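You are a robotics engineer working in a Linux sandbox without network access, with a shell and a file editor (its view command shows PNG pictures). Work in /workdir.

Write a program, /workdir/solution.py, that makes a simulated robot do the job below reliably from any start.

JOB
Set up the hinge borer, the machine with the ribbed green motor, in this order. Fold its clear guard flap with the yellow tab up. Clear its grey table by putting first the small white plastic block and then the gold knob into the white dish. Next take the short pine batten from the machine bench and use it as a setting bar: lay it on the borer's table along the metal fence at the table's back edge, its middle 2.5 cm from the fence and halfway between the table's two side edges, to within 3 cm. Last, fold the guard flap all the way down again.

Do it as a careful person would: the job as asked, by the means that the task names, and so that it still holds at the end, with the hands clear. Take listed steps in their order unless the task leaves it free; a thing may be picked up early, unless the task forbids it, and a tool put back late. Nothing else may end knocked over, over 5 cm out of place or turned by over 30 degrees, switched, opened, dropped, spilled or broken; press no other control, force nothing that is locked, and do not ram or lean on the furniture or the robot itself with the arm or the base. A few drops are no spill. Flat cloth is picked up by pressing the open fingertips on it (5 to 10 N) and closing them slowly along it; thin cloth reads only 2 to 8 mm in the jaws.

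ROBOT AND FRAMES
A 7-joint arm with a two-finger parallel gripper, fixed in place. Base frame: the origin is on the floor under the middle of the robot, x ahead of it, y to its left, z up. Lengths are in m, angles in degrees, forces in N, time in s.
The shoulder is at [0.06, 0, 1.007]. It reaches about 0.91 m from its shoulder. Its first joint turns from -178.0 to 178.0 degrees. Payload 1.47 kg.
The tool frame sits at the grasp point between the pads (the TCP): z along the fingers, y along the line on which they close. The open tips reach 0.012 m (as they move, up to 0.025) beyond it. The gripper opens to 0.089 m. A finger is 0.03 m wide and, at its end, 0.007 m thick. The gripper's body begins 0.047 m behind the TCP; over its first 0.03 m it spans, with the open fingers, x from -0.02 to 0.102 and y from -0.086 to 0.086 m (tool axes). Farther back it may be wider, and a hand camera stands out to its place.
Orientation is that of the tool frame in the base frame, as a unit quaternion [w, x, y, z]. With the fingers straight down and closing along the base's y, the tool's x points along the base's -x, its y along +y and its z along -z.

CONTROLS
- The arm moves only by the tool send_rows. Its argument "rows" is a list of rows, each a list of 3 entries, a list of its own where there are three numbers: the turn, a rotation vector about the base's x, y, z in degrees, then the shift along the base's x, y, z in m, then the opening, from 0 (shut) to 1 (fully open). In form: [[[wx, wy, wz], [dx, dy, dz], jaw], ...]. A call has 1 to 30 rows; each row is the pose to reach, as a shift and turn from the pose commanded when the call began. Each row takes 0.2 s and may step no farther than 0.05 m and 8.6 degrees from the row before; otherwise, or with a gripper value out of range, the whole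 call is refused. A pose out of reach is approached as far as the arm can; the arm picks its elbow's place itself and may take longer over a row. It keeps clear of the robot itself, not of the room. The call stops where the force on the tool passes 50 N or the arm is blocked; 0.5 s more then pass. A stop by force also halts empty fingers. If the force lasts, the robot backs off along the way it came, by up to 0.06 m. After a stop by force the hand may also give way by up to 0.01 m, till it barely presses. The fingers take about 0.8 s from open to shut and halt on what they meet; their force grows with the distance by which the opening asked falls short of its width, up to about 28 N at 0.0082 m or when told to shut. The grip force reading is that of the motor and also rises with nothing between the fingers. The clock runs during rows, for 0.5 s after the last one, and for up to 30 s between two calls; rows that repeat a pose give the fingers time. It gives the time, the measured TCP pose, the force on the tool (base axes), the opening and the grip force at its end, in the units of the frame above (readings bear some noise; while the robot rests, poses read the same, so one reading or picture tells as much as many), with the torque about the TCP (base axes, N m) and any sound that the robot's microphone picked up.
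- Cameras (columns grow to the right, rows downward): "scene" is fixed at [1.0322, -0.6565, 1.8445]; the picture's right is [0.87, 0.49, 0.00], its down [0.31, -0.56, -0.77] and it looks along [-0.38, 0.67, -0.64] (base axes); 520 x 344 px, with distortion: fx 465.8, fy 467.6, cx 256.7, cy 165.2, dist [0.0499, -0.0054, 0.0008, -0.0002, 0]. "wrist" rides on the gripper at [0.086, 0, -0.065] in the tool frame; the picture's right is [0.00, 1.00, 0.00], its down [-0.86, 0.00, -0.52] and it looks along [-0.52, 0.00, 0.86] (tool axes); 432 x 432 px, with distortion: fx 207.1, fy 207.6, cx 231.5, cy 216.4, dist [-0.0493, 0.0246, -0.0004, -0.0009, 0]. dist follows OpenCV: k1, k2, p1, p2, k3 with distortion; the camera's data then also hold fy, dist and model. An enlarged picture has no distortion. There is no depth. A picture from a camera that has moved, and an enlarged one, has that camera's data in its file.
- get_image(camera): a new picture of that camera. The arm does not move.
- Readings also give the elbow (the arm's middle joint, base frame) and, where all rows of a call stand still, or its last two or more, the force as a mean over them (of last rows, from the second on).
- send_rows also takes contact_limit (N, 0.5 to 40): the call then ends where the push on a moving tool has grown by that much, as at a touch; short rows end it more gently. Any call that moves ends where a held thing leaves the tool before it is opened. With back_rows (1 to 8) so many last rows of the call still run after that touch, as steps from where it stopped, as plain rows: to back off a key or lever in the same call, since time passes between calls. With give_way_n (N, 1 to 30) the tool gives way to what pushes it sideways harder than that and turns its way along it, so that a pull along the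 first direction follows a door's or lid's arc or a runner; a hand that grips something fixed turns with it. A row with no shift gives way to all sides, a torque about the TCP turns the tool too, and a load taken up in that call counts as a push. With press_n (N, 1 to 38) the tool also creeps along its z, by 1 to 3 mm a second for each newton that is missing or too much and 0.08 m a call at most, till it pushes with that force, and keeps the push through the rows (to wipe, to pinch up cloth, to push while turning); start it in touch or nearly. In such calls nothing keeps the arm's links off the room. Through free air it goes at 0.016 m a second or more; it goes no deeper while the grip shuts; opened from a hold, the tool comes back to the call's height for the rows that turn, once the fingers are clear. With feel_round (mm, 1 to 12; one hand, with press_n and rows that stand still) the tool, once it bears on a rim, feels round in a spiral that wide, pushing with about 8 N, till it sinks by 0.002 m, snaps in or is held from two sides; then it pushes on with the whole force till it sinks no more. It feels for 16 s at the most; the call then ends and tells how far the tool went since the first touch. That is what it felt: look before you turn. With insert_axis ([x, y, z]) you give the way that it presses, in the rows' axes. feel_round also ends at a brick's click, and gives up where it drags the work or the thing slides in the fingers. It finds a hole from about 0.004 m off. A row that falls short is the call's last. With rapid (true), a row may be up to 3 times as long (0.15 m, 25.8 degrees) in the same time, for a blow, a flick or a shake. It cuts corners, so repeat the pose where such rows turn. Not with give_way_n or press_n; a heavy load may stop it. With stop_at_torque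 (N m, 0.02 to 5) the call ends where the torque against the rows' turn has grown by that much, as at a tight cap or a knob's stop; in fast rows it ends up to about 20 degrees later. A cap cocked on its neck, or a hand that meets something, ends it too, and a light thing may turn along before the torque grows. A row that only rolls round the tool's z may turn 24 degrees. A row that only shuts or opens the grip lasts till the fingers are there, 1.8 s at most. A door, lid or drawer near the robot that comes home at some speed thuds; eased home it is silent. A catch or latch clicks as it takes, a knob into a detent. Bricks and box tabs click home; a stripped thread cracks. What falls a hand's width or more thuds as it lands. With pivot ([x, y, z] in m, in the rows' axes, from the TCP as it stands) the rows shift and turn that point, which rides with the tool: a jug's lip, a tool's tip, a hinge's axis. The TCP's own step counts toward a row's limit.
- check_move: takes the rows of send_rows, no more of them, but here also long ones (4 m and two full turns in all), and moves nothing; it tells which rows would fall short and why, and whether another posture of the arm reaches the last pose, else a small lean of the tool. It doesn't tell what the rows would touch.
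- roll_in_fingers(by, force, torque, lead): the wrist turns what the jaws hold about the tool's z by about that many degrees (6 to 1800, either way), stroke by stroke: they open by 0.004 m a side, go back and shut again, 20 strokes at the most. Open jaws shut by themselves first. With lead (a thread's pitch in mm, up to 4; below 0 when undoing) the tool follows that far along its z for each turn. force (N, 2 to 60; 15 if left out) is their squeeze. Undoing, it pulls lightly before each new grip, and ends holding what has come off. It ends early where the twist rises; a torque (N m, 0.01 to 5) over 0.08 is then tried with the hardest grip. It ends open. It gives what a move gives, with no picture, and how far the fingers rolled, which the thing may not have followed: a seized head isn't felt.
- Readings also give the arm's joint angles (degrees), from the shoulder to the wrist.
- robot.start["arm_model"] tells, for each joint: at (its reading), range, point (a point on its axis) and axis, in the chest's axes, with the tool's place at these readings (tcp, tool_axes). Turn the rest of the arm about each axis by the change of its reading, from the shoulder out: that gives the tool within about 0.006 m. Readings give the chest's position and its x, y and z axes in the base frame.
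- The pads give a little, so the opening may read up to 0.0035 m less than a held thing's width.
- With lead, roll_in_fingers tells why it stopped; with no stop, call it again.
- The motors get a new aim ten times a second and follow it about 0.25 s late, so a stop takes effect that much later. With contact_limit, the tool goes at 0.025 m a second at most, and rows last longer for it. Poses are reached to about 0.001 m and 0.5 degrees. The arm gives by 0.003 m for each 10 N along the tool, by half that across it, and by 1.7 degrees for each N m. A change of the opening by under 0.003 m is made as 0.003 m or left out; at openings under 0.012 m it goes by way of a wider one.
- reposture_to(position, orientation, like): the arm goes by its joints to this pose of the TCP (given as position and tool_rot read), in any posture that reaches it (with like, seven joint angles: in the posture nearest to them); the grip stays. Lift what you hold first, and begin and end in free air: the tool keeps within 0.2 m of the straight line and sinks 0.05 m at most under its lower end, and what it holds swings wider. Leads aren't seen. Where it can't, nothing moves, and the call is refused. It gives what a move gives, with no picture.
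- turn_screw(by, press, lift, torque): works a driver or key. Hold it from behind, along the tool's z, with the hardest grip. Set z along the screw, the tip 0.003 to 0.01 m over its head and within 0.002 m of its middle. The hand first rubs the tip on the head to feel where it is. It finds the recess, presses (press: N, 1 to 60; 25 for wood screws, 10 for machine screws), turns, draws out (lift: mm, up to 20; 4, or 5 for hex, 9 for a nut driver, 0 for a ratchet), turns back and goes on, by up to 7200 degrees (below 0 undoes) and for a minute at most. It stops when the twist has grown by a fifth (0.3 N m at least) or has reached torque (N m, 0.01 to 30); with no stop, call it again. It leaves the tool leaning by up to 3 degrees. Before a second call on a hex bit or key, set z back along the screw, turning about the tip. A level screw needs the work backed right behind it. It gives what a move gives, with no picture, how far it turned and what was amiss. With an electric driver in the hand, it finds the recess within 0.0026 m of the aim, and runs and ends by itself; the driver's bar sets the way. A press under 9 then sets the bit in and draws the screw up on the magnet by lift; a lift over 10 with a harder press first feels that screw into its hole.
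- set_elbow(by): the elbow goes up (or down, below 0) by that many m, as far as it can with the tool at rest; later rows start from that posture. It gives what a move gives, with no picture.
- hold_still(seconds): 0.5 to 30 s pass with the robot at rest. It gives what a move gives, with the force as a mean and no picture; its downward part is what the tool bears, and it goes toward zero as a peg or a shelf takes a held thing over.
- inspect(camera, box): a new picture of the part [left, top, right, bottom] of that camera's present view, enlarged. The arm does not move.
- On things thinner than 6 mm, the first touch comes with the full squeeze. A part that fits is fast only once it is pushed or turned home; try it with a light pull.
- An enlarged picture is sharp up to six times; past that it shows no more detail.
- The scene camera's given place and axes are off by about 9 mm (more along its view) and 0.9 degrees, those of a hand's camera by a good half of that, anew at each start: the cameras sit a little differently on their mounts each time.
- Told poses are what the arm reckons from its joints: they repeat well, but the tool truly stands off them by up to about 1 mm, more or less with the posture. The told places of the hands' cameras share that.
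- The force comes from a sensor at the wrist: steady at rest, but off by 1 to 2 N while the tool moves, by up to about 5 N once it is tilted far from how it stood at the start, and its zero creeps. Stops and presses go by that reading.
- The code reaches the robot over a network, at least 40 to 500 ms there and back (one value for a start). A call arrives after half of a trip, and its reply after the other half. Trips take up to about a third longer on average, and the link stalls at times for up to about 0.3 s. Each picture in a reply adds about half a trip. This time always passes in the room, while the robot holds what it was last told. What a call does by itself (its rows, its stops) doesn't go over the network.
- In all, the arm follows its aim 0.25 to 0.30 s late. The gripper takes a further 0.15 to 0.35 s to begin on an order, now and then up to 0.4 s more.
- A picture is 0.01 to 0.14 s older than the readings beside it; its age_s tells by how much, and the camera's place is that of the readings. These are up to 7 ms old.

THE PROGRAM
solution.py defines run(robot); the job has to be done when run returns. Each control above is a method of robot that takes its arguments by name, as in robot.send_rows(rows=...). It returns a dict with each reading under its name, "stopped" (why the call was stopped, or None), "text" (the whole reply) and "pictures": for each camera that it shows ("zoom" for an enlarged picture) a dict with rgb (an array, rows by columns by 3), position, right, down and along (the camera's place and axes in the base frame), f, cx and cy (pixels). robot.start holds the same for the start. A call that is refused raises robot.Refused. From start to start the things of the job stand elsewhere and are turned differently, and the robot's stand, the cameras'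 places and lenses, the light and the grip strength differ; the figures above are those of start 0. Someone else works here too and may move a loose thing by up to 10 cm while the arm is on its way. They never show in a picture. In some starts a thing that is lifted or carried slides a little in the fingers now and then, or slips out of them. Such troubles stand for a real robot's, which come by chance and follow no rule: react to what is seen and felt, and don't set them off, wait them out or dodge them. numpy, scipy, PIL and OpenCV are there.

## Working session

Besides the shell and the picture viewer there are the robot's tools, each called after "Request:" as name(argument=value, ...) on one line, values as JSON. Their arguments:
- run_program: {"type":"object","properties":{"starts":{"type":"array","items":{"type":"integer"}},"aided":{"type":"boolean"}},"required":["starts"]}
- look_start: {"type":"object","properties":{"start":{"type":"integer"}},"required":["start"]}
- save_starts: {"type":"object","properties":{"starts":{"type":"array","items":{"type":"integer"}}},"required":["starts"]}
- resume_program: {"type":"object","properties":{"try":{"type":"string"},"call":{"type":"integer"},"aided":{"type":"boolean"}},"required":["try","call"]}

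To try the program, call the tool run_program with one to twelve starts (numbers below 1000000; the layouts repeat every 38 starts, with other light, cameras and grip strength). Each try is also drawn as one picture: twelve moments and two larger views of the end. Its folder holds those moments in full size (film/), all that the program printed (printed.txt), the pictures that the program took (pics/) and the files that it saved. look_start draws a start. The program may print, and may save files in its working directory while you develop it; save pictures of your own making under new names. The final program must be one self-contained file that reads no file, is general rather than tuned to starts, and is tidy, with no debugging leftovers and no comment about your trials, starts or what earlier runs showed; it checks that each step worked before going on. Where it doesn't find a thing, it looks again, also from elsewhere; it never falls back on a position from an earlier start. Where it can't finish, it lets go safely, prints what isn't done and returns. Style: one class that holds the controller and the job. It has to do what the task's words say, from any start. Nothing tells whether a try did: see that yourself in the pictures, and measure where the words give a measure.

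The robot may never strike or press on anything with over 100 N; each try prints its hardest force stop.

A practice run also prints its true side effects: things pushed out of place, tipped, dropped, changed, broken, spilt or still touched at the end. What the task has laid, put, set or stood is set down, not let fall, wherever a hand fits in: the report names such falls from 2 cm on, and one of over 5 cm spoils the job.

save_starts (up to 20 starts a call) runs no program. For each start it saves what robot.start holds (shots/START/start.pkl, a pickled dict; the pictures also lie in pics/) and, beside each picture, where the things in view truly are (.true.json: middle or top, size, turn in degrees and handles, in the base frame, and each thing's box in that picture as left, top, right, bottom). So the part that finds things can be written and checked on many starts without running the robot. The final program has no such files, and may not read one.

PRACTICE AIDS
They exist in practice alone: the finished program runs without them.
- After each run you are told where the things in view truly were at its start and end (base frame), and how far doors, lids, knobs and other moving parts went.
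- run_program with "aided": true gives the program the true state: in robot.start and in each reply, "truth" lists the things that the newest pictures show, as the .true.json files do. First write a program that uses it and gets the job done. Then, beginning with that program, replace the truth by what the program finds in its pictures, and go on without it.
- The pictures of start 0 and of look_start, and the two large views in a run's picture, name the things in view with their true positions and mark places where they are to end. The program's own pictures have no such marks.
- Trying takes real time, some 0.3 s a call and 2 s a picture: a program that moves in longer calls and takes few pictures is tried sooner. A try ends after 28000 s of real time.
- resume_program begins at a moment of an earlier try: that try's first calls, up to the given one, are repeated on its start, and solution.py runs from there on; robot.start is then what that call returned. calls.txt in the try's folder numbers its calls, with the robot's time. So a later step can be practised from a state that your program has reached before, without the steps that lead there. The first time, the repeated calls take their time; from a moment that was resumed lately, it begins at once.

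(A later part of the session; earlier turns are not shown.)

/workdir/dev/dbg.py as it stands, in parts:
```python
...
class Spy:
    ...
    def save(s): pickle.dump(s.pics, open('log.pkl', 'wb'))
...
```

Request:
run_program(starts=[123,124,125,126,127,128,129,130,131,132,133,134])

```text
start 123: the program ran to its end; ended at 336 s after 151 calls; force stops 0; side effects: none; picture: runs/023_start123/film.png
truly, at the start (base frame, m): hinge borer guard middle [0.302, 0.514, 1.071], turned to -0.0 degrees (shut 0.0, open 100.0); corner block middle [0.439, 0.446, 0.95], turned 54.0 degrees; trinket dish middle [0.566, 0.013, 0.892], turned -49.0 degrees; door knob middle [0.226, 0.689, 0.952], turned -81.0 degrees; pine batten middle [0.552, 0.327, 0.894], turned -135.0 degrees; hinge borer table top [0.295, 0.507, 0.94], turned -45.0 degrees; hinge borer spindle middle [0.35, 0.562, 1.058], turned to 0.0 degrees (shut 0.0, open 360.0); hinge borer head middle [0.407, 0.619, 1.193], slid to -0.0 (shut 0.0, open 0.075)
truly, at the end (base frame, m): hinge borer guard middle [0.302, 0.514, 1.071], turned to 0.0 degrees (shut 0.0, open 100.0); corner block middle [0.551, 0.009, 0.898], turned 7.0 degrees; trinket dish middle [0.564, 0.012, 0.892], turned -48.0 degrees; door knob middle [0.579, 0.021, 0.9], turned -140.0 degrees; pine batten middle [0.342, 0.562, 0.954], turned -45.0 degrees; hinge borer table top [0.295, 0.507, 0.94], turned -45.0 degrees; hinge borer spindle middle [0.35, 0.562, 1.058], turned to 0.0 degrees (shut 0.0, open 360.0); hinge borer switch middle [0.531, 0.454, 1.004], turned to -0.0 degrees (shut 0.0, open 50.0); hinge borer head middle [0.407, 0.619, 1.193], slid to -0.0 (shut 0.0, open 0.075); spare bits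 drawer middle [0.215, 0.487, 0.75], slid to 0.0 (shut 0.0, open 0.338)
truly, parts that move: hinge borer guard turns from 0 (shut) to 100 (open) degrees: -0 at the start, -0 to 100 on the way, 0 at the end; hinge borer spindle turns from 0 (shut) to 360 (open) degrees: 0 at the start, 0 to 0 on the way, 0 at the end; hinge borer head slides from 0 (shut) to 75 (open) mm: -0 at the start, -0 to -0 on the way, -0 at the end; hinge borer switch turns from 0 (shut) to 50 (open) degrees: -0 at the start, -0 to -0 on the way, -0 at the end; spare bits drawer slides from 0 (shut) to 338 (open) mm: 0 at the start, 0 to 0 on the way, 0 at the end; edge tape drawer slides from 0 (shut) to 338 (open) mm: 0 at the start, 0 to 0 on the way, 0 at the end; pillar drill guard turns from 0 (shut) to 95 (open) degrees: 90 at the start, 90 to 90 on the way, 90 at the end; pillar drill spindle turns from 0 (shut) to 360 (open) degrees: 0 at the start, 0 to 0 on the way, 0 at the end

start 124: the program ran to its end; ended at 314 s after 147 calls; force stops 0; side effects: none; picture: runs/023_start124/film.png
truly, at the start (base frame, m): hinge borer guard middle [0.627, 0.0, 1.071], turned to -0.0 degrees (shut 0.0, open 100.0); corner block middle [0.513, -0.082, 0.95], turned -31.0 degrees; trinket dish middle [0.44, -0.521, 0.892], turned 17.0 degrees; door knob middle [0.699, 0.014, 0.952], turned -45.0 degrees; pine batten middle [0.652, -0.324, 0.894], turned 180.0 degrees; hinge borer table top [0.618, 0.0, 0.94], turned -90.0 degrees; stay unit middle [0.458, 0.35, 0.927], turned 90.0 degrees
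truly, at the end (base frame, m): hinge borer guard middle [0.627, 0.0, 1.071], turned to -0.0 degrees (shut 0.0, open 100.0); corner block middle [0.438, -0.527, 0.898], turned -70.0 degrees; trinket dish middle [0.436, -0.518, 0.892], turned 22.0 degrees; door knob middle [0.427, -0.503, 0.9], turned -58.0 degrees; pine batten middle [0.689, -0.001, 0.954], turned 90.0 degrees; hinge borer table top [0.618, 0.0, 0.94], turned -90.0 degrees; hinge borer spindle middle [0.695, 0.0, 1.058], turned to 0.0 degrees (shut 0.0, open 360.0); stay unit middle [0.458, 0.35, 0.927], turned 90.0 degrees; hinge borer head middle [0.776, 0.0, 1.193], slid to -0.0 (shut 0.0, open 0.075); spare bits drawer middle [0.546, 0.042, 0.75], slid to 0.0 (shut 0.0, open 0.338)
truly, parts that move: hinge borer guard turns from 0 (shut) to 100 (open) degrees: -0 at the start, -0 to 100 on the way, -0 at the end; hinge borer spindle turns from 0 (shut) to 360 (open) degrees: 0 at the start, 0 to 0 on the way, 0 at the end; hinge borer head slides from 0 (shut) to 75 (open) mm: -0 at the start, -0 to -0 on the way, -0 at the end; hinge borer feed lever turns from 0 (shut) to 50 (open) degrees: -0 at the start, -0 to -0 on the way, -0 at the end; hinge borer switch turns from 0 (shut) to 50 (open) degrees: -0 at the start, -0 to -0 on the way, -0 at the end; pillar drill guard turns from 0 (shut) to 95 (open) degrees: 90 at the start, 90 to 90 on the way, 90 at the end; pillar drill quill slides from 0 (shut) to 70 (open) mm: -0 at the start, -0 to -0 on the way, -0 at the end; pillar drill switch turns from 0 (shut) to 50 (open) degrees: -0 at the start, -0 to -0 on the way, -0 at the end

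start 125: the program ran to its end; ended at 355 s after 142 calls; force stops 0; side effects: none; picture: runs/023_start125/film.png
truly, at the start (base frame, m): hinge borer guard middle [0.478, -0.478, 1.071], turned to -0.0 degrees (shut 0.0, open 100.0); corner block middle [0.457, -0.417, 0.95], turned -90.0 degrees; trinket dish middle [0.07, -0.694, 0.892], turned -135.0 degrees; door knob middle [0.586, -0.289, 0.952], turned -68.0 degrees; pine batten middle [0.24, -0.702, 0.894], turned 135.0 degrees; hinge borer table top [0.472, -0.472, 0.94], turned -135.0 degrees
truly, at the end (base frame, m): hinge borer guard middle [0.478, -0.478, 1.071], turned to 0.0 degrees (shut 0.0, open 100.0); corner block middle [0.063, -0.701, 0.898], turned -123.0 degrees; trinket dish middle [0.071, -0.691, 0.892], turned -137.0 degrees; door knob middle [0.082, -0.677, 0.9], turned -137.0 degrees; pine batten middle [0.525, -0.523, 0.954], turned 45.0 degrees; hinge borer table top [0.472, -0.472, 0.94], turned -135.0 degrees; hinge borer head middle [0.584, -0.584, 1.193], slid to -0.0 (shut 0.0, open 0.075); spare bits drawer middle [0.452, -0.392, 0.75], slid to 0.0 (shut 0.0, open 0.338); stay unit middle [0.651, -0.127, 0.927], turned 45.0 degrees
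truly, parts that move: hinge borer guard turns from 0 (shut) to 100 (open) degrees: -0 at the start, -0 to 100 on the way, 0 at the end; pillar drill guard turns from 0 (shut) to 95 (open) degrees: 90 at the start, 90 to 90 on the way, 90 at the end; hinge borer switch turns from 0 (shut) to 50 (open) degrees: -0 at the start, -0 to -0 on the way, -0 at the end; pillar drill quill slides from 0 (shut) to 70 (open) mm: -0 at the start, -0 to -0 on the way, -0 at the end; edge tape drawer slides from 0 (shut) to 338 (open) mm: 0 at the start, 0 to 0 on the way, 0 at the end; hinge borer head slides from 0 (shut) to 75 (open) mm: -0 at the start, -0 to -0 on the way, -0 at the end; hinge borer feed lever turns from 0 (shut) to 50 (open) degrees: -0 at the start, -0 to -0 on the way, -0 at the end; spare bits drawer slides from 0 (shut) to 338 (open) mm: 0 at the start, 0 to 0 on the way, 0 at the end

start 126: the program ran to its end; ended at 290 s after 153 calls; force stops 0; side effects: none; picture: runs/023_start126/film.png
truly, at the start (base frame, m): hinge borer guard middle [0.16, 0.655, 1.071], turned to -0.0 degrees (shut 0.0, open 100.0); corner block middle [0.272, 0.518, 0.95], turned -129.0 degrees; trinket dish middle [0.434, 0.11, 0.892], turned -25.0 degrees; door knob middle [0.188, 0.624, 0.952], turned 61.0 degrees; pine batten middle [0.496, 0.431, 0.894], turned -135.0 degrees; hinge borer table top [0.154, 0.649, 0.94], turned -45.0 degrees; hinge borer switch middle [0.39, 0.595, 1.004], turned to -0.0 degrees (shut 0.0, open 50.0); hinge borer head middle [0.266, 0.761, 1.193], slid to -0.0 (shut 0.0, open 0.075)
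truly, at the end (base frame, m): hinge borer guard middle [0.16, 0.655, 1.071], turned to 0.2 degrees (shut 0.0, open 100.0); pine batten middle [0.205, 0.699, 0.954], turned 135.0 degrees; hinge borer table top [0.154, 0.649, 0.94], turned -45.0 degrees; hinge borer switch middle [0.39, 0.595, 1.004], turned to -0.0 degrees (shut 0.0, open 50.0); hinge borer head middle [0.266, 0.761, 1.193], slid to -0.0 (shut 0.0, open 0.075); spare bits drawer middle [0.073, 0.628, 0.75], slid to 0.0 (shut 0.0, open 0.338)
truly, parts that move: hinge borer guard turns from 0 (shut) to 100 (open) degrees: -0 at the start, -0 to 100 on the way, 0.2 at the end; hinge borer switch turns from 0 (shut) to 50 (open) degrees: -0 at the start, -0 to -0 on the way, -0 at the end; hinge borer head slides from 0 (shut) to 75 (open) mm: -0 at the start, -0 to -0 on the way, -0 at the end; edge tape drawer slides from 0 (shut) to 338 (open) mm: 0 at the start, 0 to 0 on the way, 0 at the end; spare bits drawer slides from 0 (shut) to 338 (open) mm: 0 at the start, 0 to 0 on the way, 0 at the end; hinge borer spindle turns from 0 (shut) to 360 (open) degrees: 0 at the start, 0 to 0 on the way, 0 at the end

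start 127: the program ran to its end; ended at 346 s after 136 calls; force stops 0; side effects: none; picture: runs/023_start127/film.png
truly, at the start (base frame, m): hinge borer guard middle [0.655, -0.302, 1.071], turned to -0.0 degrees (shut 0.0, open 100.0); corner block middle [0.537, -0.383, 0.95], turned -57.0 degrees; trinket dish middle [0.245, -0.48, 0.892], turned -20.0 degrees; door knob middle [0.768, -0.115, 0.952], turned -152.0 degrees; pine batten middle [0.373, -0.446, 0.894], turned 135.0 degrees; hinge borer table top [0.649, -0.295, 0.94], turned -135.0 degrees
truly, at the end (base frame, m): hinge borer guard middle [0.655, -0.302, 1.071], turned to 0.0 degrees (shut 0.0, open 100.0); corner block middle [0.248, -0.491, 0.898], turned -93.0 degrees; trinket dish middle [0.247, -0.473, 0.892], turned -24.0 degrees; door knob middle [0.244, -0.457, 0.9], turned 143.0 degrees; pine batten middle [0.701, -0.344, 0.954], turned 45.0 degrees; hinge borer table top [0.649, -0.295, 0.94], turned -135.0 degrees; hinge borer spindle middle [0.703, -0.35, 1.058], turned to 0.0 degrees (shut 0.0, open 360.0); hinge borer head middle [0.761, -0.407, 1.193], slid to -0.0 (shut 0.0, open 0.075); spare bits drawer middle [0.628, -0.215, 0.75], slid to 0.0 (shut 0.0, open 0.338); hinge borer switch middle [0.595, -0.531, 1.004], turned to -0.0 degrees (shut 0.0, open 50.0); stay unit middle [0.782, 0.066, 0.927], turned 45.0 degrees
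truly, parts that move: hinge borer guard turns from 0 (shut) to 100 (open) degrees: -0 at the start, -0 to 100 on the way, 0 at the end; pillar drill guard turns from 0 (shut) to 95 (open) degrees: 90 at the start, 90 to 90 on the way, 90 at the end; hinge borer switch turns from 0 (shut) to 50 (open) degrees: -0 at the start, -0 to -0 on the way, -0 at the end; pillar drill quill slides from 0 (shut) to 70 (open) mm: -0 at the start, -0 to -0 on the way, -0 at the end; pillar drill switch turns from 0 (shut) to 50 (open) degrees: -0 at the start, -0 to -0 on the way, -0 at the end; edge tape drawer slides from 0 (shut) to 338 (open) mm: 0 at the start, 0 to 0 on the way, 0 at the end; hinge borer spindle turns from 0 (shut) to 360 (open) degrees: 0 at the start, 0 to 0 on the way, 0 at the end; pillar drill spindle turns from 0 (shut) to 360 (open) degrees: 0 at the start, 0 to 0 on the way, 0 at the end

start 128: the program ran to its end; ended at 319 s after 151 calls; force stops 0; side effects: none; picture: runs/023_start128/film.png
truly, at the start (base frame, m): hinge borer guard middle [0.626, 0.3, 1.071], turned to -0.0 degrees (shut 0.0, open 100.0); corner block middle [0.663, 0.195, 0.95], turned -31.0 degrees; trinket dish middle [0.51, -0.147, 0.892], turned -10.0 degrees; door knob middle [0.701, 0.312, 0.952], turned 173.0 degrees; pine batten middle [0.682, -0.046, 0.894], turned -180.0 degrees; hinge borer table top [0.617, 0.3, 0.94], turned -90.0 degrees; pillar drill guard middle [0.583, -0.33, 1.254], turned to 90.0 degrees (shut 0.0, open 95.0); pillar drill switch middle [0.597, -0.322, 1.374], turned to -0.0 degrees (shut 0.0, open 50.0); pillar drill quill middle [0.667, -0.33, 1.266], slid to -0.0 (shut 0.0, open 0.07); pillar drill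 spindle middle [0.67, -0.33, 1.217], turned to 0.0 degrees (shut 0.0, open 360.0)
truly, at the end (base frame, m): hinge borer guard middle [0.626, 0.3, 1.071], turned to 0.2 degrees (shut 0.0, open 100.0); trinket dish middle [0.51, -0.147, 0.892], turned -10.0 degrees; pine batten middle [0.691, 0.301, 0.954], turned 90.0 degrees; hinge borer table top [0.617, 0.3, 0.94], turned -90.0 degrees; hinge borer spindle middle [0.695, 0.3, 1.058], turned to 0.0 degrees (shut 0.0, open 360.0); hinge borer head middle [0.776, 0.3, 1.193], slid to -0.0 (shut 0.0, open 0.075); hinge borer switch middle [0.746, 0.095, 1.004], turned to -0.0 degrees (shut 0.0, open 50.0); spare bits drawer middle [0.546, 0.343, 0.75], slid to 0.0 (shut 0.0, open 0.338)
truly, parts that move: hinge borer guard turns from 0 (shut) to 100 (open) degrees: -0 at the start, -0 to 100 on the way, 0.2 at the end; pillar drill guard turns from 0 (shut) to 95 (open) degrees: 90 at the start, 90 to 90 on the way, 90 at the end; pillar drill switch turns from 0 (shut) to 50 (open) degrees: -0 at the start, -0 to -0 on the way, -0 at the end; pillar drill quill slides from 0 (shut) to 70 (open) mm: -0 at the start, -0 to -0 on the way, -0 at the end; pillar drill spindle turns from 0 (shut) to 360 (open) degrees: 0 at the start, 0 to 0 on the way, 0 at the end; hinge borer switch turns from 0 (shut) to 50 (open) degrees: -0 at the start, -0 to -0 on the way, -0 at the end; edge tape drawer slides from 0 (shut) to 338 (open) mm: 0 at the start, 0 to 0 on the way, 0 at the end; hinge borer spindle turns from 0 (shut) to 360 (open) degrees: 0 at the start, 0 to 0 on the way, 0 at the end

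start 129: the program ran to its end; ended at 272 s after 121 calls; force stops 0; side effects: none; picture: runs/023_start129/film.png
truly, at the start (base frame, m): hinge borer guard middle [0.577, 0.0, 1.071], turned to -0.0 degrees (shut 0.0, open 100.0); corner block middle [0.607, -0.169, 0.95], turned 154.0 degrees; trinket dish middle [0.383, -0.551, 0.892], turned -76.0 degrees; door knob middle [0.554, 0.158, 0.952], turned 134.0 degrees; pine batten middle [0.646, -0.409, 0.894], turned -180.0 degrees; hinge borer table top [0.567, 0.0, 0.94], turned -90.0 degrees
truly, at the end (base frame, m): hinge borer guard middle [0.577, 0.0, 1.071], turned to -0.0 degrees (shut 0.0, open 100.0); corner block middle [0.382, -0.54, 0.898], turned 123.0 degrees; trinket dish middle [0.387, -0.55, 0.892], turned -70.0 degrees; door knob middle [0.4, -0.562, 0.9], turned 48.0 degrees; pine batten middle [0.642, -0.003, 0.954], turned -90.0 degrees; hinge borer table top [0.567, 0.0, 0.94], turned -90.0 degrees; hinge borer spindle middle [0.645, 0.0, 1.058], turned to 0.0 degrees (shut 0.0, open 360.0); stay unit middle [0.404, 0.35, 0.927], turned 90.0 degrees; hinge borer head middle [0.726, 0.0, 1.193], slid to -0.0 (shut 0.0, open 0.075); spare bits drawer middle [0.496, 0.043, 0.75], slid to 0.0 (shut 0.0, open 0.338)
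truly, parts that move: hinge borer guard turns from 0 (shut) to 100 (open) degrees: -0 at the start, -0 to 100 on the way, -0 at the end; pillar drill spindle turns from 0 (shut) to 360 (open) degrees: 0 at the start, 0 to 0 on the way, 0 at the end; hinge borer switch turns from 0 (shut) to 50 (open) degrees: -0 at the start, -0 to -0 on the way, -0 at the end; hinge borer spindle turns from 0 (shut) to 360 (open) degrees: 0 at the start, 0 to 0 on the way, 0 at the end; edge tape drawer slides from 0 (shut) to 338 (open) mm: 0 at the start, 0 to 0 on the way, 0 at the end; hinge borer head slides from 0 (shut) to 75 (open) mm: -0 at the start, -0 to -0 on the way, -0 at the end; spare bits drawer slides from 0 (shut) to 338 (open) mm: 0 at the start, 0 to 0 on the way, 0 at the end

start 130: the program ran to its end; ended at 280 s after 133 calls; force stops 0; side effects: none; picture: runs/023_start130/film.png
truly, at the start (base frame, m): hinge borer guard middle [0.627, -0.05, 1.071], turned to -0.0 degrees (shut 0.0, open 100.0); corner block middle [0.582, -0.185, 0.95], turned 64.0 degrees; trinket dish middle [0.435, -0.6, 0.892], turned -146.0 degrees; door knob middle [0.579, 0.155, 0.952], turned -142.0 degrees; pine batten middle [0.487, -0.396, 0.894], turned -180.0 degrees; hinge borer table top [0.618, -0.05, 0.94], turned -90.0 degrees
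truly, at the end (base frame, m): hinge borer guard middle [0.627, -0.05, 1.071], turned to -0.0 degrees (shut 0.0, open 100.0); corner block middle [0.448, -0.59, 0.898], turned 30.0 degrees; trinket dish middle [0.434, -0.593, 0.892], turned -142.0 degrees; door knob middle [0.424, -0.606, 0.9], turned 157.0 degrees; pine batten middle [0.689, -0.047, 0.954], turned -90.0 degrees; hinge borer table top [0.618, -0.05, 0.94], turned -90.0 degrees; stay unit middle [0.5, 0.28, 0.927], turned 90.0 degrees; hinge borer spindle middle [0.695, -0.05, 1.058], turned to 0.0 degrees (shut 0.0, open 360.0); hinge borer head middle [0.776, -0.05, 1.193], slid to -0.0 (shut 0.0, open 0.075); spare bits drawer middle [0.546, -0.007, 0.75], slid to 0.0 (shut 0.0, open 0.338)
truly, parts that move: hinge borer guard turns from 0 (shut) to 100 (open) degrees: -0 at the start, -0 to 100 on the way, -0 at the end; pillar drill guard turns from 0 (shut) to 95 (open) degrees: 90 at the start, 90 to 90 on the way, 90 at the end; hinge borer switch turns from 0 (shut) to 50 (open) degrees: -0 at the start, -0 to -0 on the way, -0 at the end; pillar drill quill slides from 0 (shut) to 70 (open) mm: -0 at the start, -0 to -0 on the way, -0 at the end; pillar drill switch turns from 0 (shut) to 50 (open) degrees: -0 at the start, -0 to -0 on the way, -0 at the end; edge tape drawer slides from 0 (shut) to 338 (open) mm: 0 at the start, 0 to 0 on the way, 0 at the end; hinge borer spindle turns from 0 (shut) to 360 (open) degrees: 0 at the start, 0 to 0 on the way, 0 at the end; hinge borer head slides from 0 (shut) to 75 (open) mm: -0 at the start, -0 to -0 on the way, -0 at the end

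start 131: the program ran to its end; ended at 255 s after 125 calls; force stops 0; side effects: none; picture: runs/023_start131/film.png
truly, at the start (base frame, m): hinge borer guard middle [0.408, -0.478, 1.071], turned to -0.0 degrees (shut 0.0, open 100.0); corner block middle [0.251, -0.51, 0.95], turned 170.0 degrees; trinket dish middle [0.0, -0.618, 0.892], turned 141.0 degrees; door knob middle [0.483, -0.267, 0.952], turned 49.0 degrees; pine batten middle [0.123, -0.827, 0.894], turned 135.0 degrees; hinge borer table top [0.401, -0.472, 0.94], turned -135.0 degrees; hinge borer spindle middle [0.456, -0.527, 1.058], turned to 0.0 degrees (shut 0.0, open 360.0)
truly, at the end (base frame, m): hinge borer guard middle [0.408, -0.478, 1.071], turned to 0.0 degrees (shut 0.0, open 100.0); corner block middle [0.009, -0.617, 0.898], turned 164.0 degrees; trinket dish middle [-0.001, -0.613, 0.892], turned 140.0 degrees; door knob middle [-0.018, -0.607, 0.9], turned -14.0 degrees; pine batten middle [0.452, -0.523, 0.954], turned -135.0 degrees; hinge borer table top [0.401, -0.472, 0.94], turned -135.0 degrees; hinge borer spindle middle [0.456, -0.527, 1.058], turned to 0.0 degrees (shut 0.0, open 360.0); stay unit middle [0.541, -0.117, 0.927], turned 45.0 degrees; hinge borer head middle [0.513, -0.584, 1.193], slid to -0.0 (shut 0.0, open 0.075); spare bits drawer middle [0.381, -0.392, 0.75], slid to 0.0 (shut 0.0, open 0.338)
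truly, parts that move: hinge borer guard turns from 0 (shut) to 100 (open) degrees: -0 at the start, -0 to 100 on the way, 0 at the end; hinge borer spindle turns from 0 (shut) to 360 (open) degrees: 0 at the start, 0 to 0 on the way, 0 at the end; pillar drill guard turns from 0 (shut) to 95 (open) degrees: 90 at the start, 90 to 90 on the way, 90 at the end; hinge borer switch turns from 0 (shut) to 50 (open) degrees: -0 at the start, -0 to -0 on the way, -0 at the end; pillar drill spindle turns from 0 (shut) to 360 (open) degrees: 0 at the start, 0 to 0 on the way, 0 at the end; pillar drill quill slides from 0 (shut) to 70 (open) mm: -0 at the start, -0 to -0 on the way, -0 at the end; edge tape drawer slides from 0 (shut) to 338 (open) mm: 0 at the start, 0 to 0 on the way, 0 at the end; hinge borer feed lever turns from 0 (shut) to 50 (open) degrees: -0 at the start, -0 to -0 on the way, -0 at the end

start 132: the program ran to its end; ended at 293 s after 140 calls; force stops 0; side effects: none; picture: runs/023_start132/film.png
truly, at the start (base frame, m): hinge borer guard middle [0.443, -0.443, 1.071], turned to -0.0 degrees (shut 0.0, open 100.0); corner block middle [0.378, -0.419, 0.95], turned -102.0 degrees; trinket dish middle [0.042, -0.687, 0.892], turned 39.0 degrees; door knob middle [0.446, -0.275, 0.952], turned 31.0 degrees; pine batten middle [0.179, -0.628, 0.894], turned 135.0 degrees; hinge borer table top [0.437, -0.437, 0.94], turned -135.0 degrees; hinge borer spindle middle [0.491, -0.492, 1.058], turned to 0.0 degrees (shut 0.0, open 360.0); hinge borer head middle [0.548, -0.549, 1.193], slid to -0.0 (shut 0.0, open 0.075)
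truly, at the end (base frame, m): hinge borer guard middle [0.443, -0.443, 1.071], turned to 0.0 degrees (shut 0.0, open 100.0); corner block middle [0.042, -0.701, 0.898], turned -102.0 degrees; trinket dish middle [0.047, -0.683, 0.892], turned 38.0 degrees; door knob middle [0.042, -0.672, 0.9], turned -75.0 degrees; pine batten middle [0.486, -0.491, 0.954], turned 45.0 degrees; hinge borer table top [0.437, -0.437, 0.94], turned -135.0 degrees; hinge borer spindle middle [0.491, -0.492, 1.058], turned to 0.0 degrees (shut 0.0, open 360.0); stay unit middle [0.587, -0.092, 0.927], turned 45.0 degrees; hinge borer head middle [0.548, -0.549, 1.193], slid to -0.0 (shut 0.0, open 0.075); spare bits drawer middle [0.416, -0.356, 0.75], slid to 0.0 (shut 0.0, open 0.338)
truly, parts that move: hinge borer guard turns from 0 (shut) to 100 (open) degrees: -0 at the start, -0 to 100 on the way, 0 at the end; hinge borer spindle turns from 0 (shut) to 360 (open) degrees: 0 at the start, 0 to 0 on the way, 0 at the end; hinge borer head slides from 0 (shut) to 75 (open) mm: -0 at the start, -0 to -0 on the way, -0 at the end; pillar drill guard turns from 0 (shut) to 95 (open) degrees: 90 at the start, 90 to 90 on the way, 90 at the end; pillar drill spindle turns from 0 (shut) to 360 (open) degrees: 0 at the start, 0 to 0 on the way, 0 at the end; hinge borer switch turns from 0 (shut) to 50 (open) degrees: -0 at the start, -0 to -0 on the way, -0 at the end; pillar drill quill slides from 0 (shut) to 70 (open) mm: -0 at the start, -0 to -0 on the way, -0 at the end; pillar drill switch turns from 0 (shut) to 50 (open) degrees: -0 at the start, -0 to -0 on the way, -0 at the end

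start 133: the program ran to its end; ended at 355 s after 140 calls; force stops 0; side effects: none; picture: runs/023_start133/film.png
truly, at the start (base frame, m): hinge borer guard middle [0.408, -0.478, 1.071], turned to -0.0 degrees (shut 0.0, open 100.0); corner block middle [0.351, -0.451, 0.95], turned -1.0 degrees; trinket dish middle [0.058, -0.608, 0.892], turned -176.0 degrees; door knob middle [0.464, -0.519, 0.952], turned 88.0 degrees; pine batten middle [0.242, -0.798, 0.894], turned 135.0 degrees; hinge borer table top [0.401, -0.472, 0.94], turned -135.0 degrees; hinge borer spindle middle [0.456, -0.527, 1.058], turned to 0.0 degrees (shut 0.0, open 360.0); hinge borer head middle [0.513, -0.584, 1.193], slid to -0.0 (shut 0.0, open 0.075)
truly, at the end (base frame, m): hinge borer guard middle [0.407, -0.478, 1.071], turned to 0.9 degrees (shut 0.0, open 100.0); corner block middle [0.048, -0.603, 0.898], turned -33.0 degrees; trinket dish middle [0.058, -0.608, 0.892], turned -177.0 degrees; door knob middle [0.071, -0.619, 0.9], turned 61.0 degrees; pine batten middle [0.454, -0.522, 0.954], turned 45.0 degrees; hinge borer table top [0.401, -0.472, 0.94], turned -135.0 degrees; hinge borer spindle middle [0.456, -0.527, 1.058], turned to 0.0 degrees (shut 0.0, open 360.0); stay unit middle [0.543, -0.119, 0.927], turned 45.0 degrees; hinge borer head middle [0.513, -0.584, 1.193], slid to -0.0 (shut 0.0, open 0.075); spare bits drawer middle [0.381, -0.392, 0.75], slid to 0.0 (shut 0.0, open 0.338)
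truly, parts that move: hinge borer guard turns from 0 (shut) to 100 (open) degrees: -0 at the start, -0 to 100 on the way, 0.9 at the end; hinge borer spindle turns from 0 (shut) to 360 (open) degrees: 0 at the start, 0 to 0 on the way, 0 at the end; hinge borer head slides from 0 (shut) to 75 (open) mm: -0 at the start, -0 to -0 on the way, -0 at the end; pillar drill guard turns from 0 (shut) to 95 (open) degrees: 90 at the start, 90 to 90 on the way, 90 at the end; hinge borer switch turns from 0 (shut) to 50 (open) degrees: -0 at the start, -0 to -0 on the way, -0 at the end; pillar drill spindle turns from 0 (shut) to 360 (open) degrees: 0 at the start, 0 to 0 on the way, 0 at the end; pillar drill quill slides from 0 (shut) to 70 (open) mm: -0 at the start, -0 to -0 on the way, -0 at the end; edge tape drawer slides from 0 (shut) to 338 (open) mm: 0 at the start, 0 to 0 on the way, 0 at the end

start 134: the program ran to its end; ended at 274 s after 122 calls; force stops 0; side effects: none; picture: runs/023_start134/film.png
truly, at the start (base frame, m): hinge borer guard middle [0.443, -0.443, 1.071], turned to -0.0 degrees (shut 0.0, open 100.0); corner block middle [0.359, -0.444, 0.95], turned 112.0 degrees; trinket dish middle [-0.018, -0.657, 0.892], turned 33.0 degrees; door knob middle [0.554, -0.389, 0.952], turned 99.0 degrees; pine batten middle [0.172, -0.649, 0.894], turned 135.0 degrees; hinge borer table top [0.437, -0.437, 0.94], turned -135.0 degrees
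truly, at the end (base frame, m): hinge borer guard middle [0.443, -0.443, 1.071], turned to -0.0 degrees (shut 0.0, open 100.0); corner block middle [-0.011, -0.644, 0.898], turned 38.0 degrees; trinket dish middle [-0.018, -0.654, 0.892], turned 28.0 degrees; door knob middle [-0.033, -0.661, 0.9], turned 23.0 degrees; pine batten middle [0.491, -0.488, 0.954], turned 45.0 degrees; hinge borer table top [0.437, -0.437, 0.94], turned -135.0 degrees; hinge borer spindle middle [0.491, -0.492, 1.058], turned to 0.0 degrees (shut 0.0, open 360.0); hinge borer head middle [0.548, -0.549, 1.193], slid to -0.0 (shut 0.0, open 0.075); spare bits drawer middle [0.416, -0.356, 0.75], slid to 0.0 (shut 0.0, open 0.338); stay unit middle [0.616, -0.091, 0.927], turned 45.0 degrees
truly, parts that move: hinge borer guard turns from 0 (shut) to 100 (open) degrees: -0 at the start, -0 to 100 on the way, -0 at the end; pillar drill guard turns from 0 (shut) to 95 (open) degrees: 90 at the start, 90 to 90 on the way, 90 at the end; hinge borer switch turns from 0 (shut) to 50 (open) degrees: -0 at the start, -0 to -0 on the way, -0 at the end; pillar drill spindle turns from 0 (shut) to 360 (open) degrees: 0 at the start, 0 to 0 on the way, 0 at the end; pillar drill quill slides from 0 (shut) to 70 (open) mm: -0 at the start, -0 to -0 on the way, -0 at the end; edge tape drawer slides from 0 (shut) to 338 (open) mm: 0 at the start, 0 to 0 on the way, 0 at the end; hinge borer spindle turns from 0 (shut) to 360 (open) degrees: 0 at the start, 0 to 0 on the way, 0 at the end; hinge borer head slides from 0 (shut) to 75 (open) mm: -0 at the start, -0 to -0 on the way, -0 at the end
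```

```bash
cd /workdir && for d in runs/023_*; do echo "$d: $(cat $d/printed.txt 2>/dev/null)"; done; ls runs/023_start126 runs/023_start126/film; ls runs/023_start126/pics | grep png | tail -8;  ls runs/023_start128/pics | grep png | tail -8; tail -30 runs/023_start126/calls.txt | cut -c1-150
```

```text
runs/023_start123: 
runs/023_start124: 
runs/023_start125: 
runs/023_start126: 
runs/023_start127: 
runs/023_start128: 
runs/023_start129: 
runs/023_start130: 
runs/023_start131: 
runs/023_start132: 
runs/023_start133: 
runs/023_start134: 
runs/023_start126:
calls.txt
film
film.png
pics
printed.txt
solution.py

runs/023_start126/film:
00_0s.png
01_49s.png
02_60s.png
03_80s.png
04_100s.png
05_120s.png
06_136s.png
07_161s.png
08_196s.png
09_232s.png
10_258s.png
11_290s.png
145_wrist.png
150_wrist.png
152_wrist.png
153_wrist.png
158_wrist.png
159_wrist.png
160_wrist.png
176_wrist.png
149_wrist.png
154_wrist.png
156_wrist.png
157_wrist.png
162_wrist.png
163_wrist.png
164_wrist.png
177_wrist.png
124 244.7 s get_image
125 246.2 s reposture_to
126 246.2 s get_image
127 246.3 s get_image
128 247.6 s reposture_to
129 248.8 s reposture_to
130 250.2 s reposture_to
131 251.5 s reposture_to
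132 251.6 s get_image
133 251.7 s get_image
134 251.8 s get_image
135 253.4 s send_rows
136 256.6 s reposture_to
137 257.9 s reposture_to
138 259.5 s reposture_to
139 260.9 s reposture_to
140 263.1 s reposture_to
141 265.0 s reposture_to
142 267.2 s send_rows
143 269.0 s send_rows
144 272.6 s send_rows
145 276.8 s send_rows
146 280.0 s send_rows
147 281.4 s send_rows
148 281.4 s get_image
149 283.5 s send_rows
150 285.2 s reposture_to
151 286.6 s reposture_to
152 288.1 s reposture_to
153 289.7 s send_rows
```

View /workdir/runs/023_start126/film.png

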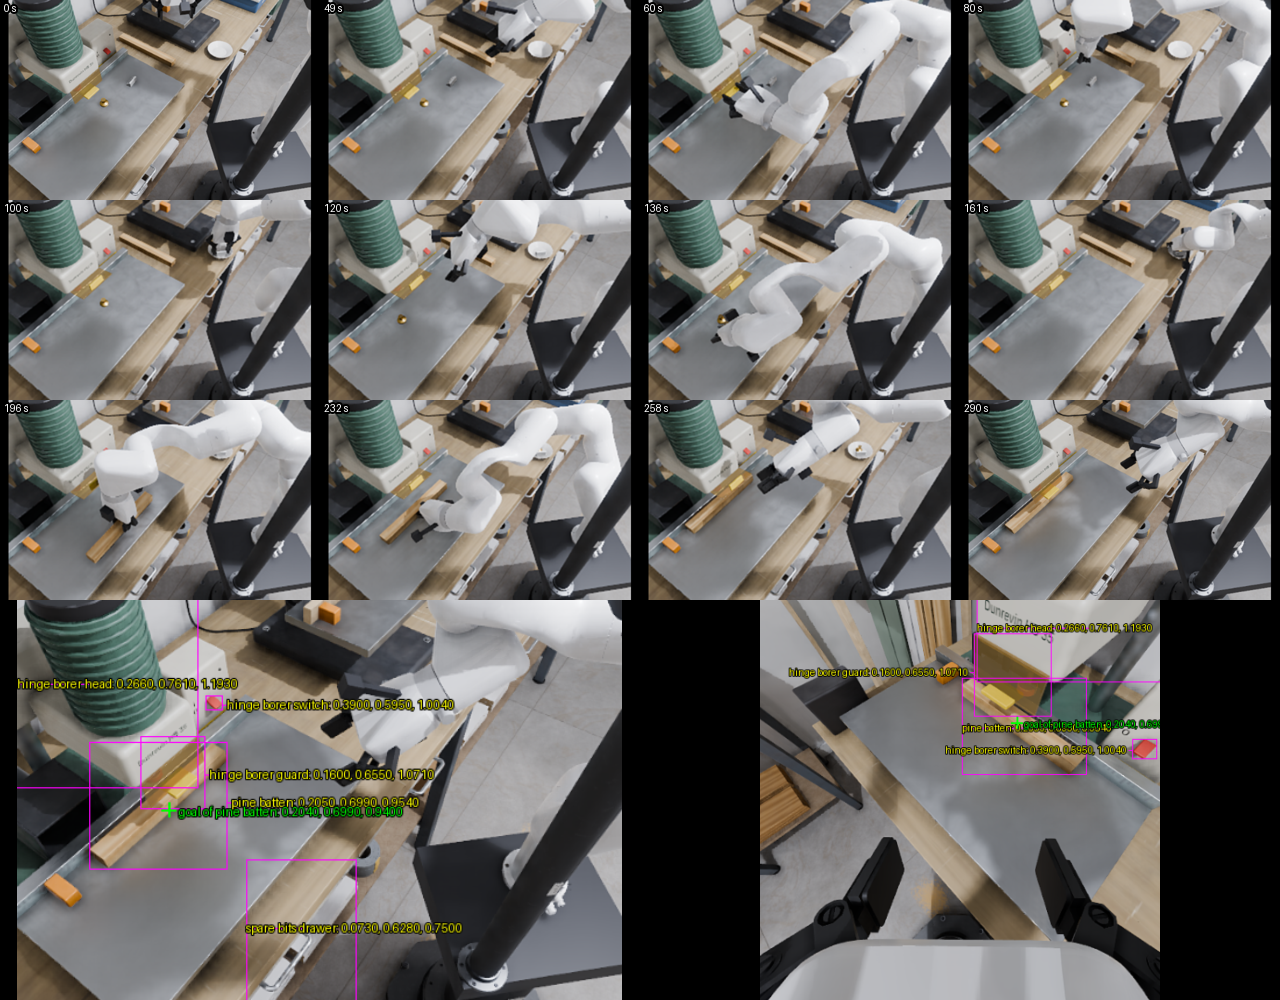

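View /workdir/runs/023_start128/film.png

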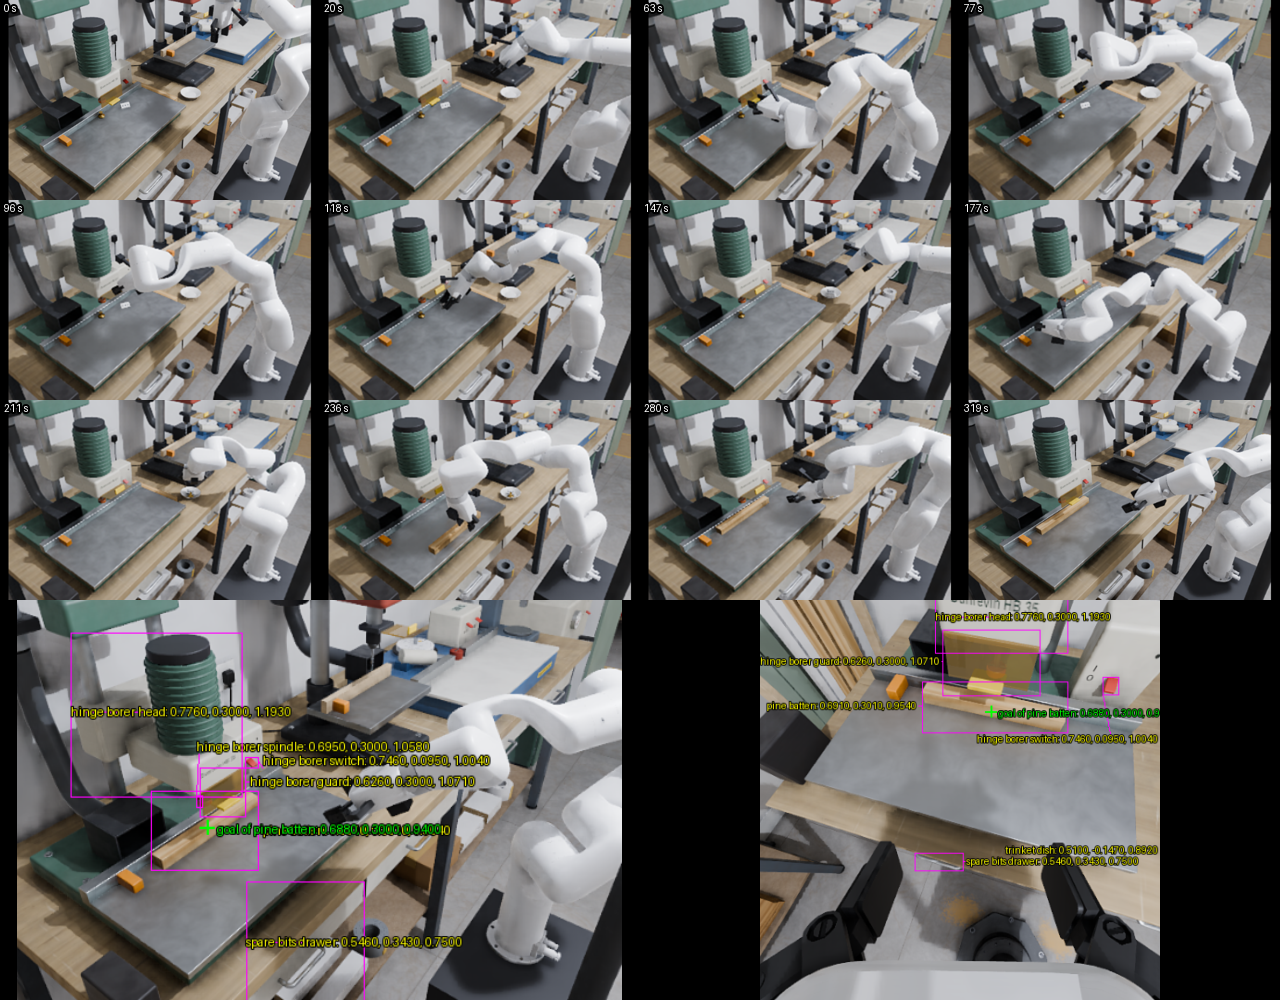

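```bash
cd /workdir && python3 - <<'E'
from PIL import Image
ims=[Image.open(p).convert('RGB') for p in ['runs/023_start126/pics/159_wrist.png','runs/023_start126/pics/160_wrist.png','runs/023_start128/pics/163_wrist.png','runs/023_start128/pics/164_wrist.png']]
W=Image.new('RGB',(1296,1296))
for i,m in enumerate(ims): W.paste(m.resize((648,648),Image.LANCZOS),((i%2)*648,(i//2)*648))
W.save('dev/t.png')
E
```

```text
(no output)
```

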